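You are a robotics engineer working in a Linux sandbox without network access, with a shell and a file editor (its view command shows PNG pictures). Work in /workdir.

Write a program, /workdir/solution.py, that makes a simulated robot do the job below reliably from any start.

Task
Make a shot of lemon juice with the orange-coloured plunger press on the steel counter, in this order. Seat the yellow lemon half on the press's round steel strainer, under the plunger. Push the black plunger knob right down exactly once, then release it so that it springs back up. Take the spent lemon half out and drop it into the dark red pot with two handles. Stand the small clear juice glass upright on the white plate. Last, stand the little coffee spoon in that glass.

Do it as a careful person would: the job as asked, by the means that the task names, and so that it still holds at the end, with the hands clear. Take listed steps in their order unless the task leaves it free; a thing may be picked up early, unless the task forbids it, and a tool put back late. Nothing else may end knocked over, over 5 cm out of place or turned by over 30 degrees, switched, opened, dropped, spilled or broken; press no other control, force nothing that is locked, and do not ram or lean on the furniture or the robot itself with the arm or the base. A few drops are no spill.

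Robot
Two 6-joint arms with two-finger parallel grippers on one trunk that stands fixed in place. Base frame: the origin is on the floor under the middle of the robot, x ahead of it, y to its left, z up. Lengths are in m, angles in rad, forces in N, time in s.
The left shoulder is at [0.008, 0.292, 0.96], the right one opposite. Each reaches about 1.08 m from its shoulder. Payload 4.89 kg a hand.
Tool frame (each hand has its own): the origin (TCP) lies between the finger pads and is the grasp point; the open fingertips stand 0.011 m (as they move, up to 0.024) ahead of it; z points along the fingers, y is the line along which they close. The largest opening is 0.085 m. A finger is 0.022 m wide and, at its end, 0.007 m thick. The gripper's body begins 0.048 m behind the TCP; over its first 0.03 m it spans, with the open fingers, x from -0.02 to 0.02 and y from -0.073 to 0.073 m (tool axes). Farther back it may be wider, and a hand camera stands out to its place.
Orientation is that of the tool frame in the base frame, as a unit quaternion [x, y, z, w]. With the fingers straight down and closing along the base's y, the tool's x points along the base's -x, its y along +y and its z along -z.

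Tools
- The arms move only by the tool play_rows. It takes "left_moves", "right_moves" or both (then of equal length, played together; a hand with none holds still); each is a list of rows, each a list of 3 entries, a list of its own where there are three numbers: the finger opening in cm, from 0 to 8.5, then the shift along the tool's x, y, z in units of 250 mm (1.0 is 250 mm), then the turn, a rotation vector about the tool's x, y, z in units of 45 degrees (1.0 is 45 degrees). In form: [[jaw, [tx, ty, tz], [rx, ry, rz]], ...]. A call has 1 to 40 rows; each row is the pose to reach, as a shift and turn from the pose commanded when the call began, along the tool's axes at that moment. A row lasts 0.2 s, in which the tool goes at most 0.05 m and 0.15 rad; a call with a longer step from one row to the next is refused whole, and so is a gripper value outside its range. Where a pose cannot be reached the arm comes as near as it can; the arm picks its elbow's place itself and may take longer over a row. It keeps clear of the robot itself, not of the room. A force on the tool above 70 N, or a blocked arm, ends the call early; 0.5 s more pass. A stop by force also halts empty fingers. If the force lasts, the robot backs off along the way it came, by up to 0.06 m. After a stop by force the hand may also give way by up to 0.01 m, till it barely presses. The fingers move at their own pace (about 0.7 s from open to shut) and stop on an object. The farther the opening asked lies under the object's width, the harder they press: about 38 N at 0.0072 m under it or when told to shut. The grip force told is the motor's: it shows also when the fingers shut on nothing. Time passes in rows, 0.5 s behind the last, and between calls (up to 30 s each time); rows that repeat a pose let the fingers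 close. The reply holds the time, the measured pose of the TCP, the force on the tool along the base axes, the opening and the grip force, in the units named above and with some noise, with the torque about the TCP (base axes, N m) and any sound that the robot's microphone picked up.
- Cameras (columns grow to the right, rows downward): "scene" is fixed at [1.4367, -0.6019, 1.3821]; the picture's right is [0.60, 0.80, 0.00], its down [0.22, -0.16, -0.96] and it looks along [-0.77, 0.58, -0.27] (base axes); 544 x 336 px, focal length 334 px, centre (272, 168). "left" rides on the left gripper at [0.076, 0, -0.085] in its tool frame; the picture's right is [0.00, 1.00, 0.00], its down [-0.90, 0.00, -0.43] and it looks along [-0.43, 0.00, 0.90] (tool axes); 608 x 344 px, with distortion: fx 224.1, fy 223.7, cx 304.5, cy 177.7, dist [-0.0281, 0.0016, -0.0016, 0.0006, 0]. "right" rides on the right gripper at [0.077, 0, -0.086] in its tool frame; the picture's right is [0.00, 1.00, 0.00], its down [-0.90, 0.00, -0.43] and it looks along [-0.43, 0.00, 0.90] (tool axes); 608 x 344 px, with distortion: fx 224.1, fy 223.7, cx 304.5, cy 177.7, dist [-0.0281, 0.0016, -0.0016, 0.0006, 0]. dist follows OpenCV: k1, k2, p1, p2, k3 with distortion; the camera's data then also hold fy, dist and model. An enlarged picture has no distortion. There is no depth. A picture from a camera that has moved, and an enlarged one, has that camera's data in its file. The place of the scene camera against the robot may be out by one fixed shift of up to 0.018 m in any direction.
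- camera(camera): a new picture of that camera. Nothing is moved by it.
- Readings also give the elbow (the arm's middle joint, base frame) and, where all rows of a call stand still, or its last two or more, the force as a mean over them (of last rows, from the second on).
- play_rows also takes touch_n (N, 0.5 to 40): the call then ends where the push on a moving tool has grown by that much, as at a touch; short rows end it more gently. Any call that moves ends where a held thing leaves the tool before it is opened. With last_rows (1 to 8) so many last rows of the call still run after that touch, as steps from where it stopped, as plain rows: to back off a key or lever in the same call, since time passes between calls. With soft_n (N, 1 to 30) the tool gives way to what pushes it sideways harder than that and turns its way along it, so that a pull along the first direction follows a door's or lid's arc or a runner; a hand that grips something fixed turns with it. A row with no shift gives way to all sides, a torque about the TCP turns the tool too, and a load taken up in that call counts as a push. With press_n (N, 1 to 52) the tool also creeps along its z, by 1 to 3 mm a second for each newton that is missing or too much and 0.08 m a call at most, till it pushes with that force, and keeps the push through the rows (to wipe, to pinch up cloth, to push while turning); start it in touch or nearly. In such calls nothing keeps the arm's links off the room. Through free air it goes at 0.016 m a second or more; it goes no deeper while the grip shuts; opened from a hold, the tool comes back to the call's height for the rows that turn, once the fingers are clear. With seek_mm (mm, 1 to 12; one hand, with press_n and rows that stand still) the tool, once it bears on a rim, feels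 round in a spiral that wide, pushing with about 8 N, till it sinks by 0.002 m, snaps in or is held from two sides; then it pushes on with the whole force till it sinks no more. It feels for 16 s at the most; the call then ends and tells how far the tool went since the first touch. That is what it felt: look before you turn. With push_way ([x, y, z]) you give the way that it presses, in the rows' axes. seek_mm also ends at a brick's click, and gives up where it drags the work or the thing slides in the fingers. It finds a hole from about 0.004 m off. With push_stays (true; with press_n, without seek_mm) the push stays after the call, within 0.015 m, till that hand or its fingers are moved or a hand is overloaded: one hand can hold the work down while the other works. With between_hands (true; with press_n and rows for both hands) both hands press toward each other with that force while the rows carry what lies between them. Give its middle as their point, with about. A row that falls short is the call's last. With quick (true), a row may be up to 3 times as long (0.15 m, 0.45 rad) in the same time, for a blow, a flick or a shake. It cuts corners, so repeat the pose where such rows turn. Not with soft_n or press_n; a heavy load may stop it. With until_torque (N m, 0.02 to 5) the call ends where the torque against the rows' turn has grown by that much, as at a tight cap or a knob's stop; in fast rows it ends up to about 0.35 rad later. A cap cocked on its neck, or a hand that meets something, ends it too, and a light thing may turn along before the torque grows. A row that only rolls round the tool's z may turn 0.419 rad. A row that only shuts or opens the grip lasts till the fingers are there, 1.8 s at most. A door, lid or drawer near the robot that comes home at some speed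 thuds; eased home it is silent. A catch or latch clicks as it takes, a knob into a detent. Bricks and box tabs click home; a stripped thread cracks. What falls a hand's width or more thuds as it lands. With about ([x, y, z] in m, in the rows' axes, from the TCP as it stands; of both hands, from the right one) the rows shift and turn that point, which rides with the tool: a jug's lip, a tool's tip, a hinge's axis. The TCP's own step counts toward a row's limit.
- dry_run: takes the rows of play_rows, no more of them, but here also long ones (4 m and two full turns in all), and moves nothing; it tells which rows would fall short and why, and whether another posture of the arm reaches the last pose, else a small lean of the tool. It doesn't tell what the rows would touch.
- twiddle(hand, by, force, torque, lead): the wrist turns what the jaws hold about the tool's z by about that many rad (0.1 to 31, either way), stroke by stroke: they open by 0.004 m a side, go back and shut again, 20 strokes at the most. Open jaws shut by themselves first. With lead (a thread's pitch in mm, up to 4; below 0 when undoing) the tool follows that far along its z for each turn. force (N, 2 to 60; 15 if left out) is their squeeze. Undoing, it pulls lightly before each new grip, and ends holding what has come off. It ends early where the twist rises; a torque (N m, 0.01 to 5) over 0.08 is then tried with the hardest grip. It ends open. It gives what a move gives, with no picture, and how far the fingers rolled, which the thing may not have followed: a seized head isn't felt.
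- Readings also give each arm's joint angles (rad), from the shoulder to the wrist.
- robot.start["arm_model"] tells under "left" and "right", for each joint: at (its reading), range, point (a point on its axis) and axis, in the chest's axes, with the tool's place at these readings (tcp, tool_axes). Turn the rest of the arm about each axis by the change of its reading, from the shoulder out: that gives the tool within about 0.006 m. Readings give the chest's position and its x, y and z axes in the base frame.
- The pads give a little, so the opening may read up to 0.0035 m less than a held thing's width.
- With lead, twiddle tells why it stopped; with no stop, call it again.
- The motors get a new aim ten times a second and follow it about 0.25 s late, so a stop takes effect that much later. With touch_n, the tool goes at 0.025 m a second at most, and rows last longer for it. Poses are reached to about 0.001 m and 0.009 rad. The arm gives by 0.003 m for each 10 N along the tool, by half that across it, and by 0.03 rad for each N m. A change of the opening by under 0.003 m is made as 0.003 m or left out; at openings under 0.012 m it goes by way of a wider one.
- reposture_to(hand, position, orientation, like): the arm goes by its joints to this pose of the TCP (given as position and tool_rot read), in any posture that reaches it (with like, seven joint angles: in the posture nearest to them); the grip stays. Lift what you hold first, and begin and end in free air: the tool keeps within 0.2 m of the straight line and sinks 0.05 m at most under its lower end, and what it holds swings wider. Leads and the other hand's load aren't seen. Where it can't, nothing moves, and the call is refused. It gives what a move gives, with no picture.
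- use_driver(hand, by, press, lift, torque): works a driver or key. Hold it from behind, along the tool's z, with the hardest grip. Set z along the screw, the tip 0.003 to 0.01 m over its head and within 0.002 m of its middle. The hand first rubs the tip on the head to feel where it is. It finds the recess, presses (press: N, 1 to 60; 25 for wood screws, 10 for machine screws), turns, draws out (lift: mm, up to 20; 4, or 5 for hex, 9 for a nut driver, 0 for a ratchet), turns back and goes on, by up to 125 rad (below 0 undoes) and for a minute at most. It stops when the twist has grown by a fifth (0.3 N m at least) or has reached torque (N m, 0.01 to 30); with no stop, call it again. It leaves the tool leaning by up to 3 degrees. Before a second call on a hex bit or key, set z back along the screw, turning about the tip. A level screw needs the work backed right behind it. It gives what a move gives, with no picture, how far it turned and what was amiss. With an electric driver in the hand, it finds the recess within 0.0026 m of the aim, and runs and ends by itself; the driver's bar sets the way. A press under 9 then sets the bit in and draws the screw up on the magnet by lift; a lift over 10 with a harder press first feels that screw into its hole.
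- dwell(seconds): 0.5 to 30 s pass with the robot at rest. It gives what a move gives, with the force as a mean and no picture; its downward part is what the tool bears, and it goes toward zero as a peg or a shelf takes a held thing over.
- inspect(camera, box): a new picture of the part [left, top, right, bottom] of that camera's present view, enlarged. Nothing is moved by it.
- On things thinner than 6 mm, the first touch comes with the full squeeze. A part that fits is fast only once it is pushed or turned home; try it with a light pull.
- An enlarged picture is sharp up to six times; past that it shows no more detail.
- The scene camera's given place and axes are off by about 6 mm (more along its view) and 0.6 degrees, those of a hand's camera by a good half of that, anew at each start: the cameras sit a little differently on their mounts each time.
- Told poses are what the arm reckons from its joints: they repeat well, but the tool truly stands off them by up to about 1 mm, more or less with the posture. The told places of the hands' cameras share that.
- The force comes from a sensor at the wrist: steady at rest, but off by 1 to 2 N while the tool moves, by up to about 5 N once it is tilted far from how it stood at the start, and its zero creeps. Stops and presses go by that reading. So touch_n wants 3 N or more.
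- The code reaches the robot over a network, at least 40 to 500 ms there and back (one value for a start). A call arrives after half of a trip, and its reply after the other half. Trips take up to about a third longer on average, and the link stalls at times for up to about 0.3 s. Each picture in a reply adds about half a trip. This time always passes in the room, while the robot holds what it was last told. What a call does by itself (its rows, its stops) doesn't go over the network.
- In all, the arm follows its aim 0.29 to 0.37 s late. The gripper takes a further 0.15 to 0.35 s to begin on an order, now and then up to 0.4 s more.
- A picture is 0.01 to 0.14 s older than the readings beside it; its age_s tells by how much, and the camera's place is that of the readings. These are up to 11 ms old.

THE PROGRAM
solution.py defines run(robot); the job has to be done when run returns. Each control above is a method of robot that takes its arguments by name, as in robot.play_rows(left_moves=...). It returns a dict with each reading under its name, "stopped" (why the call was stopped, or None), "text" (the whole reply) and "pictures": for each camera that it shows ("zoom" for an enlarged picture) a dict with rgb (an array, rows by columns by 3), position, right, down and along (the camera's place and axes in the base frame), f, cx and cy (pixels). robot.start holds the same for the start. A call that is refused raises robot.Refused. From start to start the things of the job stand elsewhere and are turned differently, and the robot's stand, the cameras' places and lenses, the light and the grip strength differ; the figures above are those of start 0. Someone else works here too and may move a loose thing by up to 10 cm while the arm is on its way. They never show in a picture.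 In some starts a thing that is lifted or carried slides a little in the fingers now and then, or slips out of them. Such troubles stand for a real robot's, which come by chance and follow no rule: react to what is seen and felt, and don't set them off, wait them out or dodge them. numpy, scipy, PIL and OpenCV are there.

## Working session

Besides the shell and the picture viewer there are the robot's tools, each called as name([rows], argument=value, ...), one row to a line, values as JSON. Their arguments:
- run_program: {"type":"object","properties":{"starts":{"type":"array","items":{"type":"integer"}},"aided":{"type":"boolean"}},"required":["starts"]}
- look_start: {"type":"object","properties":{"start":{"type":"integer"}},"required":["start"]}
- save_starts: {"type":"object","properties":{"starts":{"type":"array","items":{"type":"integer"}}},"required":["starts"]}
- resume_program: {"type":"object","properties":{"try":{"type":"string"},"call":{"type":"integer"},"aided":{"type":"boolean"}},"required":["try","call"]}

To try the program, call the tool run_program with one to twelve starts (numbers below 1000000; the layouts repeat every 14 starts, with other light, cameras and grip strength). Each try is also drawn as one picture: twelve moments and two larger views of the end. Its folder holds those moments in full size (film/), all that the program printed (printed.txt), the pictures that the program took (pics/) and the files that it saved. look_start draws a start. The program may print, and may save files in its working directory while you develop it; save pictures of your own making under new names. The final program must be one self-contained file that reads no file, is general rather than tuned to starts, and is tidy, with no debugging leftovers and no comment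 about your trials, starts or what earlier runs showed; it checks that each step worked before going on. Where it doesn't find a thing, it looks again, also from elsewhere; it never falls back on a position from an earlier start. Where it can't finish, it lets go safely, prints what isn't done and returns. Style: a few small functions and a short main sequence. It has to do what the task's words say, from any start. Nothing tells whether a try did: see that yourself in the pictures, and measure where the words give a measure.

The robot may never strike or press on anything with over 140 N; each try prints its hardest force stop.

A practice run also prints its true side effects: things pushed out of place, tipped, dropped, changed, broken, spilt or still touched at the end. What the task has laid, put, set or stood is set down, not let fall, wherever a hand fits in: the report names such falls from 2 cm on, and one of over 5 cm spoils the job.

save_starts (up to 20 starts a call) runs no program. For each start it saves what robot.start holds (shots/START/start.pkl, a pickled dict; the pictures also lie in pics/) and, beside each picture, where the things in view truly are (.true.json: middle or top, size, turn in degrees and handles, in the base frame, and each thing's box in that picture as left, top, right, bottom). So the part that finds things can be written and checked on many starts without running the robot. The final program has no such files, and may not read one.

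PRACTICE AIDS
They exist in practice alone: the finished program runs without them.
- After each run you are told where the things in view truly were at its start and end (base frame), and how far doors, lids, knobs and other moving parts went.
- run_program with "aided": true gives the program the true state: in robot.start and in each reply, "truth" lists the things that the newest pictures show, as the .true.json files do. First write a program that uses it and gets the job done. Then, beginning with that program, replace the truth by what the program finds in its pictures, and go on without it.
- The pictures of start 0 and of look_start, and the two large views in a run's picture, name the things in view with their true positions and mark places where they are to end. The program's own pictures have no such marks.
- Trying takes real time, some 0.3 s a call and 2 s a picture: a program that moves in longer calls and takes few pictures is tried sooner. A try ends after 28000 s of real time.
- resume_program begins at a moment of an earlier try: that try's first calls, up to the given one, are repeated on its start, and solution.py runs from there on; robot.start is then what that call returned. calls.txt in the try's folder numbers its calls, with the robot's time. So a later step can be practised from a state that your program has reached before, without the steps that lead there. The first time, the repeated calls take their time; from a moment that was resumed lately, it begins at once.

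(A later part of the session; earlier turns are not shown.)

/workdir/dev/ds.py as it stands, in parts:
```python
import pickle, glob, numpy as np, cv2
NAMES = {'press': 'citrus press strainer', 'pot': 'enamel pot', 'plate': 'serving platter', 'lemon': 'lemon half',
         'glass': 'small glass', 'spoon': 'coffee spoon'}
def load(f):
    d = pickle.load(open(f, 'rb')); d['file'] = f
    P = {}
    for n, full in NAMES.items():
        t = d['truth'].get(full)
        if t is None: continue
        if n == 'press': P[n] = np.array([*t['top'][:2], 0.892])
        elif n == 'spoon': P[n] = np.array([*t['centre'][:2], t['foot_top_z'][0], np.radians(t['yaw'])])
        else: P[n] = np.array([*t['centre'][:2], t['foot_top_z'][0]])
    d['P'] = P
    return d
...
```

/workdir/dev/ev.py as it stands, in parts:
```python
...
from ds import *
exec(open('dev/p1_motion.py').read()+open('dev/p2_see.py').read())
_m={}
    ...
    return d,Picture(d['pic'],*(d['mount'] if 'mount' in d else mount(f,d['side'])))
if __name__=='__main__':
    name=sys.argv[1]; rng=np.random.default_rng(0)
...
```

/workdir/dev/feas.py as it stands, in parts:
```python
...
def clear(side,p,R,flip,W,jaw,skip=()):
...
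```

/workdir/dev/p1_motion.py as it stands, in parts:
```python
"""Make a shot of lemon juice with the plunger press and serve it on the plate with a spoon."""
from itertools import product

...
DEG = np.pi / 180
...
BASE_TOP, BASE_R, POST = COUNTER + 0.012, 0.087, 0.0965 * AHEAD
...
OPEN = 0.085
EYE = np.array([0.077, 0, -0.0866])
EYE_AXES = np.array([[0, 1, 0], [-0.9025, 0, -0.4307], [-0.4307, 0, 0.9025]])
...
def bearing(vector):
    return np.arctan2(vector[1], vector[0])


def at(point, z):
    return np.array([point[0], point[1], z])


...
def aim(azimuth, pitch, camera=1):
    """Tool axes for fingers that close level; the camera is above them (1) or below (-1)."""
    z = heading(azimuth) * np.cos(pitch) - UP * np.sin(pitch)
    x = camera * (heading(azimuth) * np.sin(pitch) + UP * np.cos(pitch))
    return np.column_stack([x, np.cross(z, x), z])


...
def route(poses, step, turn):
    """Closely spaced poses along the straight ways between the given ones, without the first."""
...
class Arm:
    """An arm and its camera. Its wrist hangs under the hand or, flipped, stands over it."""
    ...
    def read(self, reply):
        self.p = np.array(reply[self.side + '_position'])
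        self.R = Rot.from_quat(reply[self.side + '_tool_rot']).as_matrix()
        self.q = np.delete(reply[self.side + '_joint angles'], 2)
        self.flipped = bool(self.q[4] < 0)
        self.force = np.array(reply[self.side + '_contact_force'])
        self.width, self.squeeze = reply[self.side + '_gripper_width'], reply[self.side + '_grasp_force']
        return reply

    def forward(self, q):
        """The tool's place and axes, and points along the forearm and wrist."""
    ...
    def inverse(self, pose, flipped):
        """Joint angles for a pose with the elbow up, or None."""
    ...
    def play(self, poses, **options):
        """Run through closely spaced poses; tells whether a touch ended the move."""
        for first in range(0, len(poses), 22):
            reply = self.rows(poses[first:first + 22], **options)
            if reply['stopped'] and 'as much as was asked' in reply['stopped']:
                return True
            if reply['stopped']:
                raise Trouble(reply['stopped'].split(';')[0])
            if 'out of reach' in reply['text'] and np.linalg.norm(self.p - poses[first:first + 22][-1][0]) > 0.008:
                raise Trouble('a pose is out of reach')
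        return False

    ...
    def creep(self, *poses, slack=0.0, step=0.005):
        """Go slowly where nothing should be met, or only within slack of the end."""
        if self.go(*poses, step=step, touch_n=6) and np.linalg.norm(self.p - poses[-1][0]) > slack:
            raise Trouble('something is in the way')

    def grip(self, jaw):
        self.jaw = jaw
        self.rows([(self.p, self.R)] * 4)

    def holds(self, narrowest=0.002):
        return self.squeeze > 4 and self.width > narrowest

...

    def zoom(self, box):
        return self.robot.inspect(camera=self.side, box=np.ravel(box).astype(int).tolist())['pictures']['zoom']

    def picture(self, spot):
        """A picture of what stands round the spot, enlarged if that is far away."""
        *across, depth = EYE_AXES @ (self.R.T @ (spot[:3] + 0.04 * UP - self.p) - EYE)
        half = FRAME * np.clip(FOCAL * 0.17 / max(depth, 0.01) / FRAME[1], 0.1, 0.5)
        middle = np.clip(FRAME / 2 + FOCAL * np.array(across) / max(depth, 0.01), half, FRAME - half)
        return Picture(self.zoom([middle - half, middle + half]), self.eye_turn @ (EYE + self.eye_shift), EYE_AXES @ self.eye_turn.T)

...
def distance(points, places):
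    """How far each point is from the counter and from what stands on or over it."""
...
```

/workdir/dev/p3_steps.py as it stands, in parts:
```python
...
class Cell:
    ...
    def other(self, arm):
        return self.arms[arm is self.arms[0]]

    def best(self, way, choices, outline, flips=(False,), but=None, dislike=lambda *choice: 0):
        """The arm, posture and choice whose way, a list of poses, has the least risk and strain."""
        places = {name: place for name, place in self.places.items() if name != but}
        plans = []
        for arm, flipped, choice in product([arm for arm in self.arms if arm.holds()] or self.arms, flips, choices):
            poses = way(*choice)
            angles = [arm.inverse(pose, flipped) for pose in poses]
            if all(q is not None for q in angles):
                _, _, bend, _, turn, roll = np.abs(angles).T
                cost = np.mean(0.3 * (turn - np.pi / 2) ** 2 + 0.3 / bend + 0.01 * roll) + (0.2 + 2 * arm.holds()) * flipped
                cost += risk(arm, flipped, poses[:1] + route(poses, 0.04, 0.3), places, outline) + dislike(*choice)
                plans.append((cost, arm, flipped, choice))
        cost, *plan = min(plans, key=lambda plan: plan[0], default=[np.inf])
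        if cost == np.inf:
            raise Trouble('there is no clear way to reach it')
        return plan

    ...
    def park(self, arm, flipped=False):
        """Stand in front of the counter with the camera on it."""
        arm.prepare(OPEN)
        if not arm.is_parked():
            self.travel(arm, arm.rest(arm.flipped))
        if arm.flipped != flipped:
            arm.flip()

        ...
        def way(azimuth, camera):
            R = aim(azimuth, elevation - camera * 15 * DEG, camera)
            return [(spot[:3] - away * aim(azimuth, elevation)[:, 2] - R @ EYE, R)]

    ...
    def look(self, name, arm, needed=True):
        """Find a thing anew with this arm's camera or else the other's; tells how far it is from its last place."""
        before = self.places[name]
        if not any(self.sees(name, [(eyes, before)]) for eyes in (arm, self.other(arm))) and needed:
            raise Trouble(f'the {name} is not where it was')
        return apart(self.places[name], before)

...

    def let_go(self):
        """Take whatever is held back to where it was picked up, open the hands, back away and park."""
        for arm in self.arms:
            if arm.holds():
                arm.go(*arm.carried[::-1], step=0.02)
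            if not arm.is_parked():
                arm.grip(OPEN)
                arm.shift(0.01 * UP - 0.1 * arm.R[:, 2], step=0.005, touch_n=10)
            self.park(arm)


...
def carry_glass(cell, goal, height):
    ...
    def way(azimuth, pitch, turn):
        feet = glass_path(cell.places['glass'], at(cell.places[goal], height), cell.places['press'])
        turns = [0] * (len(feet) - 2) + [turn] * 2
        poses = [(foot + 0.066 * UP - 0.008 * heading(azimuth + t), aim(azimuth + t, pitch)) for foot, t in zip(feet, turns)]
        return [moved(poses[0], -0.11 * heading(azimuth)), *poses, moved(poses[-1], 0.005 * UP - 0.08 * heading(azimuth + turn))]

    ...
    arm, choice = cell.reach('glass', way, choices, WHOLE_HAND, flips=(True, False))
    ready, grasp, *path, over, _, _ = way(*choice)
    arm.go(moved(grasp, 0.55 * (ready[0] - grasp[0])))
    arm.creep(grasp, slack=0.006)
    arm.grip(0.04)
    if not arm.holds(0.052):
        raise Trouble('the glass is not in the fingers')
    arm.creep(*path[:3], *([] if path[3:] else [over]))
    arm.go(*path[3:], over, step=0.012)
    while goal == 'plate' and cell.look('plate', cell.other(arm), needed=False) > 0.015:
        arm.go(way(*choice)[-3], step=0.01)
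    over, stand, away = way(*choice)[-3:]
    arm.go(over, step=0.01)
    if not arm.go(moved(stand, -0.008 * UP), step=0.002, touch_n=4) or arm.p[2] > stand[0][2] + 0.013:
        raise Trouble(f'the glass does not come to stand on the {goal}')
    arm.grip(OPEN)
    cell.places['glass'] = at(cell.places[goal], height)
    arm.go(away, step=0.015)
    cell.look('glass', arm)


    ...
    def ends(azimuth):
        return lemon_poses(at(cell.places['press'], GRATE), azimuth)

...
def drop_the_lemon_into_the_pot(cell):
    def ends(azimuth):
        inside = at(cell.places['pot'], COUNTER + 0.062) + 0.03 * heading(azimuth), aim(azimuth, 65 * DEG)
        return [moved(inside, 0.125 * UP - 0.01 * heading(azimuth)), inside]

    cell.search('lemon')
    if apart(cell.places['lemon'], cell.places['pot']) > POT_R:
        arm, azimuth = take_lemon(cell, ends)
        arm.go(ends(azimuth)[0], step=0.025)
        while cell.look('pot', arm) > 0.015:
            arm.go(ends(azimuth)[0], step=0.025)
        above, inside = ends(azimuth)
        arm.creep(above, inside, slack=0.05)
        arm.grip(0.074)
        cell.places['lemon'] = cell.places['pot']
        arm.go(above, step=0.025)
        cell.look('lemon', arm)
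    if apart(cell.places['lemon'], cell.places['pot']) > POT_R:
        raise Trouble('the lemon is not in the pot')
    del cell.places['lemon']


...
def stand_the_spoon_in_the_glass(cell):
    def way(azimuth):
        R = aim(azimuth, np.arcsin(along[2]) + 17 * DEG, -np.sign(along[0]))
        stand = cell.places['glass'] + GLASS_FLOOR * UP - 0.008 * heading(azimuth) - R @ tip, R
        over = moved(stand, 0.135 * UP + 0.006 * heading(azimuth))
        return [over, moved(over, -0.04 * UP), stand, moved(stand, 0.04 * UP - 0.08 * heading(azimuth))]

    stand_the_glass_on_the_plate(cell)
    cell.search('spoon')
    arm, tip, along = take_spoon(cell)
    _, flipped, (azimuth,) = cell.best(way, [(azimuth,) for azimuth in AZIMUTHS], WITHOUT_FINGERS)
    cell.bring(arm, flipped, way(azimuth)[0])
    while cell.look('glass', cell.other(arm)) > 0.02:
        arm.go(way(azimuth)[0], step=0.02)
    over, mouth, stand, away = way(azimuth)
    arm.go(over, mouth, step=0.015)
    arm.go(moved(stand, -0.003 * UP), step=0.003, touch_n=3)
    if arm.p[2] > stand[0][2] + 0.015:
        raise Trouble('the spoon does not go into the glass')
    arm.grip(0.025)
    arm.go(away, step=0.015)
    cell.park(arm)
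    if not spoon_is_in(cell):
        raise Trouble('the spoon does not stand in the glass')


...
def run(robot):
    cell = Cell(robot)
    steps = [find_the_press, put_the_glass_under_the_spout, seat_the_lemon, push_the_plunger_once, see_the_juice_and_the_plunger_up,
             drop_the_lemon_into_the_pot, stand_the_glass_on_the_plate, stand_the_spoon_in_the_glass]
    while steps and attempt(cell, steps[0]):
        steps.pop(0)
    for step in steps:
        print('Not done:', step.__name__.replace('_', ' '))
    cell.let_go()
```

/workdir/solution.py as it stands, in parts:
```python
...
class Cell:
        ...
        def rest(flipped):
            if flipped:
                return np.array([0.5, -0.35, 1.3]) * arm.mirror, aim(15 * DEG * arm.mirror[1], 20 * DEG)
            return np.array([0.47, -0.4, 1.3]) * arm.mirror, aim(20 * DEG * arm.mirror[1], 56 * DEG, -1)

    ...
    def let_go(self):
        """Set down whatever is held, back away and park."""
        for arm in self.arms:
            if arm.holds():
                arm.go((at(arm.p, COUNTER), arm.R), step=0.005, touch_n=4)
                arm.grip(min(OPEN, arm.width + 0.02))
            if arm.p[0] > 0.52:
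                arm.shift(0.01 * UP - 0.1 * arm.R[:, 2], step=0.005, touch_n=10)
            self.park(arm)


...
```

```bash
cd /workdir && df -h . | tail -1; du -sh runs; ls runs/015_start1/pics | head -5; python - <<'EOF'
s=open('dev/p1_motion.py').read()
s=s.replace('''    def zoom(self, box):''','''    def rest(self, flipped, azimuth=None):
        """The parking pose in front of the counter, with the camera on it."""
        if flipped:
            return np.array([0.5, -0.35, 1.3]) * self.mirror, aim(15 * DEG * self.mirror[1], 20 * DEG)
        return np.array([0.47, -0.4, 1.3]) * self.mirror, aim(azimuth or 20 * DEG * self.mirror[1], 56 * DEG, -1)

    def is_parked(self):
        return np.linalg.norm(self.p - self.rest(self.flipped)[0]) < 0.01

    def flip(self):
        """Change the wrist's posture between the two parking poses."""
        self.go(self.rest(self.flipped))
        p, R = self.rest(not self.flipped)
        self.read(self.robot.reposture_to(hand=self.side, position=p.tolist(), orientation=Rot.from_matrix(R).as_quat().tolist(),
                                          like=np.insert(self.inverse((p, R), not self.flipped), 2, 0).tolist()))

    def zoom(self, box):''')
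s=s.replace('''        """A picture of what stands round the spot, enlarged if that is far away."""
''','''        """A picture of what stands round the spot, enlarged if that is far away; a parked hand first turns toward it."""
        toward = np.clip(bearing(spot[:3] - self.p), -50 * DEG, 50 * DEG)
        if self.is_parked() and not self.flipped and abs(toward - bearing(self.R[:, 2])) > 10 * DEG:
            self.go(self.rest(False, toward))
''')
open('dev/p1_motion.py','w').write(s)
s=open('dev/p3_steps.py').read()
s=s.replace("""            if not arm.is_parked():
                arm.grip(OPEN)""","""            if arm.p[0] > 0.52:
                arm.grip(OPEN)""")
s=s.replace('''    def let_go(self):''','''    def hover(self, arm, pose, name, eyes, step):
        """Carry what is held to a pose that depends on where a thing is, until a new look finds the thing unmoved."""
        for _ in range(3):
            arm.go(pose(), step=step)
            if self.look(name, eyes, needed=False) < 0.015:
                break
        arm.go(pose(), step=step)

    def let_go(self):''')
s=s.replace("""    arm.go(*path[3:], over, step=0.012)
    while goal == 'plate' and cell.look('plate', cell.other(arm), needed=False) > 0.015:
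        arm.go(way(*choice)[-3], step=0.01)
    over, stand, away = way(*choice)[-3:]
    arm.go(over, step=0.01)
""","""    arm.go(*path[3:], over, step=0.012)
    if goal == 'plate':
        cell.hover(arm, lambda: way(*choice)[-3], 'plate', cell.other(arm), 0.01)
    stand, away = way(*choice)[-2:]
""")
s=s.replace("""        arm.go(ends(azimuth)[0], step=0.025)
        while cell.look('pot', arm) > 0.015:
            arm.go(ends(azimuth)[0], step=0.025)
        above, inside = ends(azimuth)
        arm.creep(above, inside, slack=0.05)
""","""        cell.hover(arm, lambda: ends(azimuth)[0], 'pot', arm, 0.025)
        above, inside = ends(azimuth)
        arm.creep(inside, slack=0.05)
""")
s=s.replace("""    while cell.look('glass', cell.other(arm)) > 0.02:
        arm.go(way(azimuth)[0], step=0.02)
    over, mouth, stand, away = way(azimuth)
    arm.go(over, mouth, step=0.015)
""","""    cell.hover(arm, lambda: way(azimuth)[0], 'glass', cell.other(arm), 0.02)
    _, mouth, stand, away = way(azimuth)
    arm.go(mouth, step=0.015)
""")
s=s.replace(" + (0.2 + 2 * arm.holds()) * flipped"," + 0.2 * flipped")
s=s.replace("""        print('Not done:', step.__name__.replace('_', ' '))
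    cell.let_go()
""","""        print('Not done:', step.__name__.replace('_', ' '))
    with suppress(Trouble, robot.Refused):
        cell.let_go()
""")
open('dev/p3_steps.py','w').write(s)
s=open('dev/p1_motion.py').read().replace("from itertools import product","from contextlib import suppress\nfrom itertools import product")
open('dev/p1_motion.py','w').write(s)
EOF
cat > dev/p4_dev.py <<'EOF'


# ---------------------------------------------------------------- development wrapper: logs against the truth
import pickle
NAMES = {'press': 'citrus press strainer', 'pot': 'enamel pot', 'plate': 'serving platter', 'lemon': 'lemon half',
         'glass': 'small glass', 'spoon': 'coffee spoon'}
TRUTH, LAST, COUNT, HYBRID, DUMP = {}, {}, [0], False, True
_rows, _zoom, _best, _attempt, _calibrate, _align = Arm.rows, Arm.zoom, Cell.best, attempt, Arm.calibrate, Arm.align


def true_place(name):
    t = TRUTH.get(NAMES[name])
    if t is None:
        return None
    if name == 'spoon':
        return np.r_[at(t['centre'], t['foot_top_z'][0]), t['yaw'] * DEG]
    return at(t['top'], BASE_TOP) if name == 'press' else at(t['centre'], t['foot_top_z'][0])


def dump(label, **more):
    COUNT[0] += 1
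    if DUMP:
        arm = LAST['arm']
        pickle.dump(dict(pic=LAST['data'], truth=dict(TRUTH), seen=LAST['seen'], p=arm.p, R=arm.R, width=arm.width, side=arm.side, label=label,
                         mount=(arm.eye_turn @ (EYE + arm.eye_shift), EYE_AXES @ arm.eye_turn.T), **more), open(f'{COUNT[0]:03d}_{label}.pkl', 'wb'))


def rows(arm, poses, **options):
    reply = _rows(arm, poses, **options)
    print(f"  t={reply['t']:.1f} {arm.side[0]} p={arm.p.round(4)} err={((arm.p - poses[-1][0]) * 1000).round(1)} F={arm.force.round(1)} w={arm.width} g={arm.squeeze}",
          options or '', (reply['stopped'] or '')[:90], [l for l in reply['text'].split('\n') if 'heard' in l or 'out of reach' in l] or '')
    return reply


def zoom(arm, box):
    reply = arm.robot.inspect(camera=arm.side, box=np.ravel(box).astype(int).tolist())
    for t in ([] if TRUTH else arm.robot.start.get('truth', [])) + reply.get('truth', []):
        TRUTH[t['name']] = t
    LAST.update(arm=arm, data=reply['pictures']['zoom'], seen=[t['name'] for t in reply.get('truth', [])])
    return reply['pictures']['zoom']


def logged(name, find):
    def finder(picture, spot, reach, places):
        score, place = find(picture, spot, reach, places)
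        dump(name, spot=spot, reach=reach, places=dict(places), result=(score, place))
        true, note = true_place(name), ''
        if true is not None:
            there = NAMES[name] in LAST['seen'] and np.abs(true[:2] - spot[:2]).max() < reach
            error = np.linalg.norm((place - true)[:3])
            if name == 'spoon' and np.cos(place[3] - true[3]) < 0.97:
                error += 0.1
            limit = 0.006 + 0.025 * np.linalg.norm(picture.eye - true[:3])
            note = 'WRONG' if score > 1 and error > limit else 'MISSED' if there and score <= 1 else ''
            tilt = TRUTH[NAMES[name]].get('tilt')
            note = f"err={((place - true)[:3] * 1000).round(1) if error < 0.2 else ''} {'tilt %s' % tilt if tilt else ''} {note}"
        print(f'PIC {COUNT[0]} {name} {LAST["arm"].side[0]} rng={np.linalg.norm(picture.eye - place[:3]):.2f} score={score:.2f} at={place.round(3)}', note)
        if HYBRID and ('WRONG' in note or 'MISSED' in note):
            return (1.5, true) if there else (0, place)
        return score, place
    return finder


def checked(label, check):
    def checker(picture, glass):
        result = check(picture, glass)
        dump(label, spot=glass, result=result)
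        print(f'PIC {COUNT[0]} {label} {LAST["arm"].side[0]}', result)
        return result or HYBRID and (label == 'juice' or TRUTH['coffee spoon']['tilt'] > 45)
    return checker


def best(cell, way, choices, outline, flips=(False,), but=None, **more):
    arm, flipped, choice = _best(cell, way, choices, outline, flips, but, **more)
    places, poses = {name: place for name, place in cell.places.items() if name != but}, way(*choice)
    poses = poses[:1] + route(poses, 0.04, 0.3)
    print('plan', arm.side, flipped, np.round(np.array(choice) / DEG).astype(int), 'gaps',
          distance(np.vstack([p + outline @ R.T for p, R in poses]), places).min().round(3),
          (distance(np.vstack([arm.forward(arm.inverse(pose, flipped))[2] for pose in poses]), places).min() - 0.055).round(3))
    return arm, flipped, choice


def calibrate(arm):
    if arm.width > OPEN - 0.001:
        _calibrate(arm)
        dump('fingers')
        print(f'PIC {COUNT[0]} fingers {arm.side[0]} trust={arm.eye_trust:.2f}', (1000 * EYE_AXES @ arm.eye_shift).round(1))


def align(arm, seen, known):
    _align(arm, seen, known)
    print('align', arm.side, (Rot.from_matrix(arm.eye_turn).as_rotvec() / DEG).round(2))


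def attempt(cell, step):
    print('==', step.__name__)
    return _attempt(cell, step)


Arm.rows, Arm.zoom, Cell.best, Arm.calibrate, Arm.align = rows, zoom, best, calibrate, align
FINDERS = {name: logged(name, find) for name, find in FINDERS.items()}
find_press, has_juice, spoon_stands_in = FINDERS['press'], checked('juice', has_juice), checked('stood', spoon_stands_in)
EOF
cat > dev/fake.py <<'EOF'
"""Kinematic stand-in for the robot: checks plans offline with the true places."""
import sys, pickle, json, numpy as np, io, contextlib, time, os, re
from scipy.spatial.transform import Rotation as Rot
ns={}
exec(''.join(open(f'/workdir/dev/{f}.py').read() for f in ('p1_motion','p2_see','p3_steps','p4_dev')),ns)
ns['DUMP']=False
class Pic:
    def __init__(s,*a): s.eye=np.zeros(3)
def finder(name):
    def find(picture,spot,reach,places):
        t=ns['true_place'](name); return (2 if np.abs(t[:2]-spot[:2]).max()<reach else 0),t
    return find
ns.update(Picture=Pic,camera_shift=lambda p:(1,np.zeros(3)),FINDERS={n:finder(n) for n in ns['NAMES']},find_press=finder('press'),has_juice=lambda *a:True,spoon_stands_in=lambda *a:True)
class Fake:
    class Refused(Exception): pass
    def __init__(s,i,jit=None):
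        s.start=pickle.load(open(f'/workdir/shots/{i}/start.pkl','rb'))
        th={}
        for c in ['left','right','scene']:
            for t in json.load(open(f'/workdir/shots/{i}/pics/000_{c}.true.json'))['things']: th[t['name']]=t
        if jit: jit(th)
        s.th=th; s.start['truth']=list(th.values()); s.state=dict(s.start); s.k={a:ns['Arm'](s,a) for a in ('left','right')}; s.t=0; s.held=None; s.pics=0
    def put(s,side,p,R,q):
        a=s.k[side]; a.p,a.R,a.q=p,R,q; a.flipped=bool(q[4]<0)
        s.state.update({side+'_position':a.p,side+'_tool_rot':Rot.from_matrix(a.R).as_quat(),side+'_joint angles':np.insert(a.q,2,0),'t':s.t})
    def reposture_to(s,hand,position,orientation,like):
        s.t+=3.4; s.put(hand,np.array(position),Rot.from_quat(orientation).as_matrix(),np.delete(like,2)); return dict(s.state)
    def play_rows(s,left_moves=None,right_moves=None,**kw):
        side='left' if left_moves else 'right'; a=s.k[side]; p0,R0=a.p,a.R; stopped=None
        for j,t,r in (left_moves or right_moves):
            p=p0+R0@np.array(t)*.25; R=R0@Rot.from_rotvec(np.array(r)*np.pi/4).as_matrix()
            assert np.linalg.norm(p-a.p)<=0.05 and Rot.from_matrix(a.R.T@R).magnitude()<=0.15
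            q=a.inverse((p,R),a.flipped)
            if q is None: print('!!!unreachable',p.round(3)); q=a.q
            s.t+=max(.2,np.linalg.norm(p-a.p)/0.025*('touch_n' in kw)); s.put(side,p,R,q)
            if 'touch_n' in kw and j==0 and 1.29<p[2]<1.312: stopped='as much as was asked'; break
            if kw.get('touch_n')==4 and p[2]<0.955: stopped='as much as was asked'; break
        s.t+=.8
        if j<5 and s.held is None and s.state[side+'_gripper_width']>j/100+0.005:
            for n,w in (('small glass',0.059),('lemon half',0.052),('coffee spoon',0.011)):
                if np.linalg.norm(s.th[n]['centre']-a.p)<0.055 and j/100<w and s.held is None: s.held=n,w,a.R.T@(s.th[n]['centre']-a.p),side
        if s.held and s.held[3]==side:
            n,w,d,_=s.held; c=a.p+a.R@d; t=s.th[n]; dz=c[2]-t['centre'][2]
            s.th[n]=dict(t,centre=c.round(4).tolist(),foot_top_z=[z+dz for z in t['foot_top_z']],tilt=60 if n=='coffee spoon' else 0)
            if j/100>w: s.held=None
        mine=s.held and s.held[3]==side
        s.state.update({side+'_gripper_width':s.held[1] if mine else j/100,side+'_grasp_force':20 if mine else 0})
        return dict(s.state,text='',stopped=stopped)
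    def inspect(s,**k): s.pics+=1; return dict(pictures={'zoom':None},truth=list(s.th.values()))
    def dwell(s,**k): return dict(s.state)
os.makedirs('/tmp/fk',exist_ok=True); os.chdir('/tmp/fk')
def go(i,jit=None):
    f=Fake(i,jit); buf=io.StringIO(); t0=time.time(); ns['TRUTH'].clear()
    try:
        with contextlib.redirect_stdout(buf): ns['run'](f)
    except Exception as e:
        import traceback; traceback.print_exc()
    out=''
    for l in buf.getvalue().split('\n'):
        if l.startswith('=='): out+=' |'
        elif l and not l.startswith(('  t=','PIC','align')): out+=' '+re.sub(r' +',' ',l.replace('plan ','').replace('gaps ','').replace('right','R').replace('left','L').replace(' False','').replace(' True','f').replace('0.0','.0'))
    print(i,'cpu',round(time.time()-t0),'t',round(f.t),'pics',f.pics,out)
if __name__=='__main__':
    for i in map(int,sys.argv[1:]): go(i)
EOF
(python dev/fake.py 0 1 2 3 4 5 6 > /tmp/f1.txt 2>&1 &  python dev/fake.py 7 8 9 10 11 12 13 > /tmp/f2.txt 2>&1; wait); cat /tmp/f1.txt /tmp/f2.txt
```

```text
/dev/vda        252G  1.7G   80G   3% /
253M	runs
000_left.json
000_left.png
000_right.json
000_right.png
000_scene.json
0 cpu 5 t 380 pics 71  | L [-20 -57] .046 0.138 | Lf [-30 15 0] .007 .062 | L [-60 -30] .01 .047 | L [-20 15] .032 0.141 | | L [-30 0] .011 .059 | Lf [-20 15 -25] .016 .081 | R [-57] .071 0.183 R [30] .014 .097
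1 cpu 5 t 342 pics 68  | L [-20 -57] .046 0.138 | | R [20 40] .011 .034 | L [-20 15] .032 0.145 | | L [-30 0] .011 .064 | Rf [20 15 0] .016 .083 | R [57] .036 0.13 R [10] .014 .022
2 cpu 6 t 390 pics 71  | R [ 20 -57] .046 0.138 | Lf [-30 15 0] .025 .086 | R [10 30] .011 0.112 | R [20 15] .032 0.169 | | L [-10 10] .011 .069 | Rf [10 15 0] .016 .081 | R [57] .071 0.101 R [0] .014 .069
3 cpu 5 t 332 pics 68  | R [ 20 -57] .046 0.138 | | R [40 30] .01 .036 | R [20 15] .032 0.169 | | L [-10 10] .011 .068 | Rf [ 20 15 -25] .016 .086 | R [57] .036 0.175 R [0] .014 .038
4 cpu 7 t 376 pics 71  | L [ 0 -57] .046 0.138 | Lf [-10 15 0] .025 .086 | L [-50 -20] .011 .049 | L [-10 15] .032 0.161 | | L [-20 10] .011 .08 | Lf [-10 15 -25] .016 .081 | R [-57] .036 0.175 R [0] .014 .057
5 cpu 8 t 371 pics 71  | R [ 20 -57] .046 0.138 | Lf [-20 15 0] .024 .063 | R [-10 0] .011 0.1 | R [20 15] .032 0.169 | | L [-10 10] .011 .072 | Rf [10 15 0] .016 .081 | R [57] .065 0.191 R [0] .014 .08
6 cpu 5 t 393 pics 71  | R [20 57] .099 0.16 | Rf [0 8 0] .018 .057 | R [10 30] .01 .057 | R [10 15] .032 0.169 | | L [-10 10] .011 .076 | Rf [ 10 15 -25] .016 .081 | R [57] .044 0.148 R [-10] .014 .069
7 cpu 5 t 339 pics 68  | R [ 20 -57] .046 0.138 | | L [-60 -40] .011 .047 | R [20 15] .032 0.169 | | L [-10 20] .011 .08 | Rf [10 15 0] .016 .082 | R [57] .071 0.125 R [0] .014 0.103
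8 cpu 5 t 400 pics 71  | L [ 0 57] .062 0.119 | Lf [10 8 0] .02 .054 | R [50 40] .01 .065 | L [-20 15] .032 0.128 | | L [ 0 10] .011 .061 | Lf [ 10 15 -25] .016 .072 | R [-57] .071 0.185 R [-10] .014 .071
9 cpu 4 t 341 pics 68  | L [-20 -57] .046 0.138 | | R [70 40] .011 .085 | L [-20 15] .032 0.12 | | L [ 0 10] .011 .053 | Rf [20 15 0] .016 .083 | R [-57] .057 0.177 R [30] .014 .023
10 cpu 4 t 344 pics 68  | R [ 0 57] .099 0.136 | | R [30 30] .01 .028 | R [20 15] .032 0.169 | | L [-30 -10] .011 .053 | Rf [ 20 15 -25] .016 .083 | R [-57] .036 0.175 R [30] .014 .024
11 cpu 5 t 388 pics 71  | L [-20 -57] .046 0.138 | Lf [-20 15 0] .024 .08 | R [10 40] .01 .075 | L [-20 15] .032 0.16 | | L [-30 0] .011 .079 | Rf [ 20 15 -25] .016 .081 | R [-57] .036 0.187 R [-20] .015 .085
12 cpu 5 t 398 pics 71  | L [ 0 57] .099 0.146 | Lf [-10 15 0] .025 .086 | R [60 40] .01 .064 | L [-10 15] .032 0.169 | | L [ 0 20] .011 .072 | Lf [-10 15 -25] .016 .081 | R [57] .029 0.126 R [10] .014 .069
13 cpu 6 t 391 pics 71  | L [ 0 57] .094 0.146 | Lf [-10 15 0] .025 .086 | R [30 40] .011 .086 | L [-10 15] .032 0.169 | | L [ 0 20] .011 .073 | Lf [-10 15 -25] .016 .081 | R [57] .071 0.124 R [10] .014 .059
```

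```bash
cd /workdir && cat > build.sh <<'EOF'
#!/bin/bash
# build.sh final | dev | hybrid
cd /workdir
cat dev/p1_motion.py dev/p2_see.py dev/p3_steps.py > solution.py
[ "$1" != final ] && cat dev/p4_dev.py >> solution.py
[ "$1" = hybrid ] && echo "HYBRID = True" >> solution.py
python -m py_compile solution.py && wc -l solution.py
EOF
chmod +x build.sh; ./build.sh hybrid
```

```text
1054 solution.py
```

run_program(starts=[2,3], aided=true)

```text
start 2: the program ran to its end; ended at 788 s after 372 calls; force stops 0; side effects: juice glass tipped; citrus plate was pushed out of place; picture: runs/016_start2/film.png
truly, at the start (base frame, m): lemon half middle [0.759, -0.279, 0.902], turned -166.0 degrees; citrus press strainer top [0.88, -0.06, 1.034], turned 90.0 degrees; citrus press plunger middle [0.88, -0.06, 1.193], slid to -0.0 (shut 0.0, open 0.086); enamel pot middle [0.976, 0.323, 0.94], turned -74.0 degrees; small glass middle [0.902, -0.028, 0.942], turned 121.0 degrees; serving platter middle [0.798, -0.27, 0.894], turned -166.0 degrees; coffee spoon middle [0.875, -0.478, 0.885], turned 114.0 degrees
truly, at the end (base frame, m): lemon half middle [1.008, 0.328, 0.898], turned -98.0 degrees; citrus press strainer top [0.88, -0.06, 1.034], turned 90.0 degrees; citrus press plunger middle [0.88, -0.06, 1.193], slid to -0.0 (shut 0.0, open 0.086); enamel pot middle [0.976, 0.323, 0.94], turned -74.0 degrees; small glass middle [0.857, -0.551, 0.918], turned 150.0 degrees; serving platter middle [0.847, -0.53, 0.894], turned -158.0 degrees; coffee spoon middle [0.977, -0.603, 0.885], turned -157.0 degrees
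truly, parts that move: citrus press plunger slides from 0 (shut) to 86 (open) mm: -0 at the start, -0 to 76.5 on the way, -0 at the end; brava sauce pump head slides from 0 (shut) to 30 (open) mm: -0 at the start, -0 to -0 on the way, -0 at the end; napkin drawer slides from 0 (shut) to 400 (open) mm: 0 at the start, 0 to 0 on the way, 0 at the end; roll drawer slides from 0 (shut) to 400 (open) mm: 0 at the start, 0 to 0 on the way, 0 at the end; alioli pump head slides from 0 (shut) to 30 (open) mm: -0 at the start, -0 to -0 on the way, -0 at the end; toaster cancel button slides from 0 (shut) to 2 (open) mm: -0 at the start, -0 to -0 on the way, -0 at the end; toaster browning dial turns from 0 (shut) to 250 (open) degrees: 100 at the start, 100 to 100 on the way, 100 at the end; toaster lever slides from 0 (shut) to 76 (open) mm: -0 at the start, -0 to -0 on the way, -0 at the end
686  1.0123] err=[-0.3  0.1 -0.4] F=[0.2 0.1 0.1] w=0.0853 g=0.1 {'touch_n': 10}  
  t=732.7 r p=[ 0.714  -0.5213  1.2554] err=[1.2 0.3 0.3] F=[-0.8  0.1  0.6] w=0.0853 g=0.0   
  t=737.4 r p=[ 0.4692 -0.4     1.3009] err=[-0.8  0.   0.9] F=[-1.7  0.7  0.7] w=0.0853 g=0.0   
  t=738.3 r p=[ 0.4703 -0.3998  1.2999] err=[ 0.3  0.2 -0.1] F=[-1.8  1.1  1.1] w=0.0853 g=0.0   
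  t=740.2 r p=[ 0.4699 -0.4006  1.3006] err=[-0.1 -0.6  0.6] F=[0.3 0.  0.4] w=0.0853 g=0.0   
PIC 101 plate r rng=0.68 score=1.90 at=[ 0.849 -0.527  0.88 ] err=[2.4 3.3 0. ]  
PIC 102 pot l rng=0.77 score=2.46 at=[0.979 0.323 0.88 ] err=[3.1 0.1 0. ]  
PIC 103 glass r rng=0.65 score=0.72 at=[ 0.841 -0.445  0.895] err=[-16.4 106.4  22.5] tilt 88 MISSED
PIC 104 spoon r rng=0.77 score=2.09 at=[ 0.945 -0.583  0.88   3.875] err=[-30.8  17.4   0. ]  WRONG
plan right False [57] gaps 0.015 0.029
  t=751.0 r p=[ 0.7614 -0.4878  1.2338] err=[-0.2  0.3 -1.3] F=[-0.1  0.2  0.6] w=0.0853 g=0.0   
  t=756.0 r p=[ 0.9828 -0.5742  0.9667] err=[ 0.2 -1.1  0.4] F=[-0.2  0.   0.8] w=0.0853 g=0.0   
  t=756.9 r p=[ 0.9824 -0.5736  0.9662] err=[-0.2 -0.5 -0.1] F=[-0.4 -0.4  0.7] w=0.0853 g=0.1   
PIC 105 fingers r trust=0.54 [ 3.3 -0.7 -4.9]
PIC 106 spoon r rng=0.17 score=2.51 at=[ 0.972 -0.602  0.88   3.613] err=[-3.6 -2.4  0. ]  
  t=763.9 r p=[ 1.0042 -0.5787  0.9312] err=[ 0.3  0.9 -0.1] F=[ 0.  -0.8  0.5] w=0.0244 g=0.0   
  t=765.4 r p=[ 1.0041 -0.5801  0.9128] err=[ 0.2 -0.5  0.5] F=[-0.5 -0.3  0.8] w=0.0244 g=0.1 {'touch_n': 6}  
  t=767.1 r p=[ 1.0038 -0.5803  0.9106] err=[-0.1 -0.7  8.3] F=[0.  0.3 1.5] w=0.0244 g=0.0 {'touch_n': 3} stopped in row 5 (right hand): the force on the tool changed by as much as was asked; the  
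  t=768.0 r p=[ 1.0039 -0.5801  0.9116] err=[0.1 0.2 0. ] F=[ 0.1 -0.3  0.7] w=0.0244 g=0.0   
  t=770.0 r p=[ 1.0038 -0.5801  0.9117] err=[-0.1  0.   0.1] F=[ 0.  -0.1  0.9] w=0.0 g=30.9   
stand the spoon in the glass: the spoon is not in the fingers
Not done: stand the spoon in the glass
  t=772.3 r p=[ 1.0038 -0.5801  0.9118] err=[0.  0.  0.1] F=[ 0.  -0.2  0.9] w=0.0853 g=0.0   
  t=777.4 r p=[ 0.9617 -0.5731  1.0119] err=[ 0.3  0.4 -0.2] F=[-0.1 -0.2  0.1] w=0.0853 g=0.0 {'touch_n': 10}  
  t=782.6 r p=[ 0.714  -0.5219  1.255 ] err=[ 0.6  1.3 -0.1] F=[-0.8  0.7  0.4] w=0.0853 g=0.0   
  t=787.3 r p=[ 0.4707 -0.3996  1.3011] err=[0.7 0.4 1.1] F=[-1.2  0.   0.9] w=0.0853 g=0.1   
  t=788.2 r p=[ 0.4693 -0.3999  1.3001] err=[-0.7  0.1  0.1] F=[-1.7  0.9  1.4] w=0.0853 g=0.0

start 3: the program ran to its end; ended at 416 s after 220 calls; force stops 0; side effects: none; picture: runs/016_start3/film.png
truly, at the start (base frame, m): lemon half middle [0.807, -0.172, 0.902], turned 69.0 degrees; citrus press strainer top [0.83, -0.01, 1.034], turned 90.0 degrees; citrus press plunger middle [0.83, -0.01, 1.193], slid to -0.0 (shut 0.0, open 0.086); enamel pot middle [0.764, 0.302, 0.94], turned 142.0 degrees; small glass middle [0.83, -0.01, 0.942], turned -90.0 degrees; serving platter middle [0.793, -0.209, 0.894], turned 69.0 degrees; coffee spoon middle [0.702, -0.476, 0.885], turned 128.0 degrees
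truly, at the end (base frame, m): lemon half middle [0.834, -0.012, 1.046], turned 44.0 degrees; citrus press strainer top [0.83, -0.01, 1.034], turned 90.0 degrees; citrus press plunger middle [0.83, -0.01, 1.193], slid to -0.0 (shut 0.0, open 0.086); enamel pot middle [0.764, 0.302, 0.94], turned 142.0 degrees; small glass middle [0.83, -0.01, 0.942], turned -90.0 degrees; serving platter middle [0.793, -0.209, 0.894], turned 69.0 degrees; coffee spoon middle [0.702, -0.476, 0.885], turned 128.0 degrees
truly, parts that move: citrus press plunger slides from 0 (shut) to 86 (open) mm: -0 at the start, -0 to 77.7 on the way, -0 at the end; brava sauce pump head slides from 0 (shut) to 30 (open) mm: -0 at the start, -0 to -0 on the way, -0 at the end; napkin drawer slides from 0 (shut) to 400 (open) mm: 0 at the start, 0 to 0 on the way, 0 at the end; alioli pump head slides from 0 (shut) to 30 (open) mm: -0 at the start, -0 to -0 on the way, -0 at the end
g=0.0   
  t=369.9 l p=[0.4695 0.3995 1.3009] err=[-0.5 -0.5  0.9] F=[-0.4 -1.6 -0.7] w=0.0853 g=0.0   
  t=370.8 l p=[0.4703 0.4    1.2997] err=[ 0.3  0.  -0.3] F=[-0.7 -1.1 -0.5] w=0.0853 g=0.0   
  t=372.1 r p=[ 0.4701 -0.4004  1.2997] err=[ 0.1 -0.4 -0.3] F=[0.  0.4 0.7] w=0.0853 g=0.0   
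PIC 63 plate r rng=0.66 score=2.00 at=[ 0.787 -0.213  0.88 ] err=[-6.  -4.1  0. ]  
PIC 64 pot l rng=0.61 score=2.50 at=[0.759 0.299 0.88 ] err=[-4.9 -3.3  0. ]  
  t=374.1 r p=[ 0.4698 -0.3997  1.3001] err=[-0.2  0.3  0.1] F=[-0.1  0.2  1.4] w=0.0853 g=0.2   
PIC 65 lemon r rng=0.70 score=1.05 at=[ 0.826 -0.021  1.034] err=[-7.2 -6.8  1. ]  
plan left False [ 0 10] gaps 0.012 0.08
  t=380.8 l p=[0.6967 0.2663 1.202 ] err=[0.3 0.4 0.4] F=[-1.4 -1.4 -0.6] w=0.0853 g=0.1   
  t=385.1 l p=[ 0.6991 -0.02    1.0706] err=[-1.8  0.8 -1.4] F=[-0.9 -2.6 -1.6] w=0.0853 g=0.0   
  t=386.1 l p=[ 0.7016 -0.0206  1.0714] err=[ 0.7  0.2 -0.6] F=[-1.  -2.4 -1.1] w=0.0853 g=0.0   
PIC 66 fingers l trust=0.53 [-1.8 -4.  -1. ]
PIC 67 lemon l rng=0.22 score=1.72 at=[ 0.827 -0.012  1.034] err=[-5.9  2.2  1. ]  
  t=389.0 l p=[ 0.7684 -0.0125  1.0729] err=[-0.4 -0.7  0.9] F=[-0.8 -2.9 -0.6] w=0.0741 g=0.0   
  t=391.6 l p=[ 0.8128 -0.012   1.0714] err=[-0.4 -0.2 -0.6] F=[-1.  -2.9 -0.7] w=0.0741 g=0.1 {'touch_n': 6}  
  t=393.5 l p=[ 0.8181 -0.0117  1.0556] err=[ 0.9  0.1 -0.4] F=[-1.1 -2.4 -0.4] w=0.0741 g=0.0 {'touch_n': 3}  
  t=395.4 l p=[ 0.8181 -0.0116  1.0564] err=[0.  0.1 0.8] F=[-0.7 -2.4  2.2] w=0.0476 g=3.4   
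  t=397.4 l p=[ 0.8178 -0.0117  1.0566] err=[-0.3 -0.1  0.2] F=[-0.8 -2.3  2.5] w=0.0455 g=16.2   
  t=398.6 l p=[ 0.813  -0.0115  1.0714] err=[-0.2  0.3 -0.6] F=[-1.2 -1.8 -1.4] w=0.0515 g=0.1  stopped in row 3 (left hand): the held thing left the tool; the commanded pose is now the  
drop the lemon into the pot: stopped in row 3 (left hand): the held thing left the tool
Not done: drop the lemon into the pot
Not done: stand the glass on the plate
Not done: stand the spoon in the glass
  t=400.8 l p=[ 0.8129 -0.0115  1.0713] err=[-0.1  0.  -0.1] F=[-1.6 -2.2 -1.2] w=0.0853 g=0.0   
  t=405.9 l p=[ 0.7269 -0.011   1.132 ] err=[ 0.   0.4 -0.3] F=[-0.6 -2.7 -1.3] w=0.0853 g=0.1 {'touch_n': 10}  
  t=411.1 l p=[0.6549 0.3259 1.2541] err=[ 0.5 -0.2  0.3] F=[-0.8 -2.1 -1. ] w=0.0853 g=0.0   
  t=415.3 l p=[0.4695 0.3997 1.3003] err=[-0.5 -0.3  0.3] F=[-0.1 -1.4 -0.6] w=0.0853 g=0.1   
  t=416.2 l p=[0.4696 0.3995 1.3004] err=[-0.4 -0.5  0.4] F=[-0.2 -1.5 -0.6] w=0.0853 g=0.1
```

```bash
cd /workdir; grep -v "^  t=" runs/016_start2/printed.txt | cut -c1-150 | head -100
```

```text
== find_the_press
PIC 1 fingers r trust=0.34 [ 3.7 -2.  -3.2]
PIC 2 fingers l trust=0.42 [-0.4  0.5 -1.8]
PIC 3 press r rng=0.73 score=0.27 at=[ 0.812 -0.727  0.892] err=  
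PIC 4 press r rng=0.78 score=1.71 at=[ 0.881 -0.054  0.892] err=[1.2 5.6 0. ]  
PIC 5 press r rng=0.78 score=1.72 at=[ 0.875 -0.06   0.892] err=[-4.7 -0.   0. ]  
PIC 6 press l rng=0.72 score=0.06 at=[0.928 0.339 0.892] err=  
PIC 7 plate r rng=0.69 score=0.82 at=[ 0.764 -0.678  0.88 ] err=  
PIC 8 plate r rng=0.64 score=2.00 at=[ 0.791 -0.266  0.88 ] err=[-7.3  3.5  0. ]  
PIC 9 plate r rng=0.68 score=0.34 at=[ 0.726 -0.104  0.88 ] err=[-72. 166.   0.]  
PIC 10 plate l rng=0.65 score=0.32 at=[0.725 0.116 0.88 ] err=  
PIC 11 pot r rng=0.70 score=0.24 at=[ 0.746 -0.733  0.88 ] err=  
PIC 12 pot r rng=0.57 score=0.26 at=[ 0.698 -0.313  0.88 ] err=  
PIC 13 pot r rng=0.95 score=0.44 at=[0.997 0.1   0.88 ] err=  
PIC 14 pot l rng=0.77 score=1.61 at=[0.97  0.323 0.88 ] err=[-6.2 -0.3  0. ]  
plan right False [ 20 -57] gaps 0.046 0.138
PIC 15 fingers r trust=0.34 [ 3.7 -2.  -3.2]
PIC 16 press r rng=0.31 score=2.06 at=[ 0.881 -0.057  0.892] err=[1.5 2.7 0. ]  
PIC 17 glass r rng=0.37 score=1.27 at=[ 0.967 -0.046  0.892] err=[ 64.6 -18.2   0. ]  WRONG
PIC 18 press r rng=0.78 score=1.74 at=[ 0.878 -0.058  0.892] err=[-2.1  1.9  0. ]  
align right [ 0.14 -0.17  0.05]
PIC 19 press l rng=0.85 score=1.56 at=[ 0.881 -0.06   0.892] err=[ 0.8 -0.1  0. ]  
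align left [-0.17  0.07 -0.07]
== put_the_glass_under_the_spout
PIC 20 plate r rng=0.65 score=2.00 at=[ 0.794 -0.268  0.88 ] err=[-4.1  2.3  0. ]  
PIC 21 pot l rng=0.77 score=2.49 at=[0.979 0.322 0.88 ] err=[ 2.8 -0.6  0. ]  
PIC 22 glass r rng=0.81 score=1.62 at=[ 0.901 -0.026  0.892] err=[-1.1  1.6  0. ]  
plan left True [-30  15   0] gaps 0.025 0.086
PIC 23 fingers l trust=0.56 [-0.4  0.7 -1.2]
PIC 24 glass l rng=0.25 score=1.98 at=[ 0.902 -0.03   0.892] err=[-0.2 -2.   0. ]  
PIC 25 glass l rng=0.23 score=2.22 at=[ 0.88  -0.058  0.892] err=[-1.1  0.3  0. ]  
== seat_the_lemon
PIC 26 plate r rng=0.65 score=2.00 at=[ 0.793 -0.267  0.88 ] err=[-4.9  3.1  0. ]  
PIC 27 pot l rng=0.77 score=2.50 at=[0.979 0.324 0.88 ] err=[2.9 0.8 0. ]  
PIC 28 lemon r rng=0.69 score=0.03 at=[ 0.759 -0.7    0.88 ] err=  
PIC 29 lemon r rng=0.61 score=2.78 at=[ 0.761 -0.276  0.889] err=[2.1 2.6 0. ]  
PIC 30 lemon r rng=0.78 score=0.00 at=[ 0.91  -0.096  0.892] err=  
PIC 31 lemon l rng=0.75 score=0.01 at=[0.938 0.26  0.88 ] err=  
plan right False [10 30] gaps 0.011 0.111
PIC 32 fingers r trust=0.53 [ 3.4 -0.5 -5.2]
PIC 33 lemon r rng=0.23 score=2.81 at=[ 0.76  -0.28   0.889] err=[ 1.  -0.8  0. ]  
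PIC 34 lemon r rng=0.22 score=1.81 at=[ 0.883 -0.058  1.034] err=[ 1.1 -0.2  0. ]  
== push_the_plunger_once
PIC 35 plate r rng=0.65 score=2.00 at=[ 0.796 -0.268  0.88 ] err=[-2.3  2.4  0. ]  
PIC 36 pot l rng=0.77 score=2.49 at=[0.978 0.322 0.88 ] err=[ 1.5 -0.5  0. ]  
PIC 37 glass r rng=0.78 score=1.83 at=[ 0.879 -0.058  0.892] err=[-1.5 -0.1  0. ]  
PIC 38 lemon r rng=0.73 score=1.63 at=[ 0.892 -0.051  1.034] err=[9.9 7.3 0. ]  
plan left False [-70 -40] gaps 0.011 0.1
PIC 39 fingers l trust=0.60 [-0.4  0.6 -1.4]
PIC 40 lemon l rng=0.22 score=2.38 at=[ 0.88  -0.059  1.034] err=[-1.6 -1.   0. ]  
PIC 41 lemon l rng=0.22 score=2.13 at=[ 0.881 -0.058  1.034] err=[ 0.1 -0.7  0. ]  
plan right False [20 15] gaps 0.032 0.169
PIC 42 lemon l rng=0.79 score=2.12 at=[ 0.885 -0.058  1.034] err=[ 3.9 -1.2  0. ]  
PIC 43 glass l rng=0.85 score=2.93 at=[ 0.88  -0.054  0.892] err=[-0.6  3.8  0. ]  
== see_the_juice_and_the_plunger_up
PIC 44 plate r rng=0.65 score=2.00 at=[ 0.796 -0.267  0.88 ] err=[-2.3  2.5  0. ]  
PIC 45 pot l rng=0.77 score=2.49 at=[0.979 0.323 0.88 ] err=[2.8 0.1 0. ]  
PIC 46 glass r rng=0.79 score=1.91 at=[ 0.886 -0.053  0.892] err=[5.  4.7 0. ]  
PIC 47 juice r True
PIC 48 lemon r rng=0.71 score=1.49 at=[ 0.876 -0.061  1.034] err=[-5.1 -4.2  1. ]  
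== drop_the_lemon_into_the_pot
PIC 49 plate r rng=0.65 score=2.00 at=[ 0.795 -0.267  0.88 ] err=[-3.1  3.3  0. ]  
PIC 50 pot l rng=0.77 score=2.49 at=[0.973 0.325 0.88 ] err=[-2.5  2.2  0. ]  
PIC 51 lemon r rng=0.71 score=1.62 at=[ 0.876 -0.062  1.034] err=[-5.4 -5.   1. ]  
plan left False [-10  10] gaps 0.013 0.069
PIC 52 fingers l trust=0.60 [-0.4  0.6 -1.4]
PIC 53 lemon l rng=0.22 score=2.39 at=[ 0.877 -0.056  1.034] err=[-4.1  1.3  1. ]  
PIC 54 pot l rng=0.30 score=1.55 at=[0.982 0.323 0.88 ] err=[5.6 0.3 0. ]  
PIC 55 lemon l rng=0.30 score=2.41 at=[1.006 0.329 0.88 ] err=[-2.5  1.2 -4. ]  
== stand_the_glass_on_the_plate
PIC 56 plate r rng=0.65 score=2.00 at=[ 0.795 -0.268  0.88 ] err=[-3.2  2.1  0. ]  
PIC 57 pot l rng=0.77 score=2.49 at=[0.974 0.325 0.88 ] err=[-1.8  2.2  0. ]  
PIC 58 glass r rng=0.79 score=2.06 at=[ 0.884 -0.055  0.892] err=[3.4 3.  0. ]  
plan right True [10 15  0] gaps 0.016 0.086
PIC 59 fingers r trust=0.54 [ 3.3 -0.8 -5.5]
PIC 60 glass r rng=0.25 score=1.96 at=[ 0.883 -0.059  0.892] err=[ 2.3 -1.3  0. ]  
PIC 61 plate l rng=1.07 score=1.11 at=[ 0.832 -0.379  0.88 ] err=[ 2.4 11.6  0. ]  
PIC 62 plate l rng=1.18 score=1.06 at=[ 0.852 -0.5    0.88 ] err=[-2.5  4.6  0. ]  
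PIC 63 plate l rng=1.21 score=1.12 at=[ 0.867 -0.537  0.88 ] err=[-2.7 18.7  7. ] tilt 7 
stand the glass on the plate: the glass does not come to stand on the plate
PIC 64 plate r rng=0.71 score=1.30 at=[ 0.873 -0.542  0.88 ] err=[2.7 4.9 4. ] tilt 4 
PIC 65 pot l rng=0.77 score=2.48 at=[0.974 0.326 0.88 ] err=[-2.4  2.9  0. ]  
PIC 66 glass r rng=0.79 score=1.97 at=[ 0.886 -0.055  0.892] err=[3.7 4.  0. ]  
plan right True [ 10  15 -25] gaps 0.016 0.083
PIC 67 fingers r trust=0.54 [ 3.3 -0.7 -4.9]
PIC 68 glass r rng=0.25 score=2.11 at=[ 0.885 -0.06   0.892] err=[ 2.8 -0.9  0. ]  
PIC 69 plate l rng=1.21 score=1.24 at=[ 0.865 -0.533  0.88 ] err=[-4.7 14.4  4. ] tilt 4 
PIC 70 glass r rng=0.23 score=2.80 at=[ 0.863 -0.529  0.889] err=[-0.1 -0.  -1. ] tilt 4 
== stand_the_spoon_in_the_glass
PIC 71 plate r rng=0.70 score=1.34 at=[ 0.873 -0.541  0.88 ] err=[2.7 5.6 4. ] tilt 4 
PIC 72 pot l rng=0.77 score=2.47 at=[0.981 0.324 0.88 ] err=[5.  1.5 0. ]  
PIC 73 glass r rng=0.69 score=3.01 at=[ 0.863 -0.527  0.889] err=[ 0.3  1.6 -1. ] tilt 4 
solution.py:359: RuntimeWarning: invalid value encountered in divide
  return ndimage.gaussian_filter(slope ** 2, blur) / (ndimage.gaussian_filter(np.abs(slope) ** 2, blur) + faint ** 2)
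PIC 74 spoon r rng=0.59 score=2.68 at=[ 0.633 -0.615  0.88   1.728] err=  WRONG
PIC 75 spoon r rng=0.66 score=2.36 at=[ 0.865 -0.438  0.906  3.037] err=  WRONG
PIC 76 spoon r rng=0.85 score=2.45 at=[0.735 0.15  0.88  4.555] err=  WRONG
PIC 77 spoon l rng=0.59 score=2.23 at=[0.631 0.146 0.88  1.728] err=  WRONG
plan right False [57] gaps 0.005 0.065
PIC 78 fingers r trust=0.54 [ 3.3 -0.7 -4.9]
```

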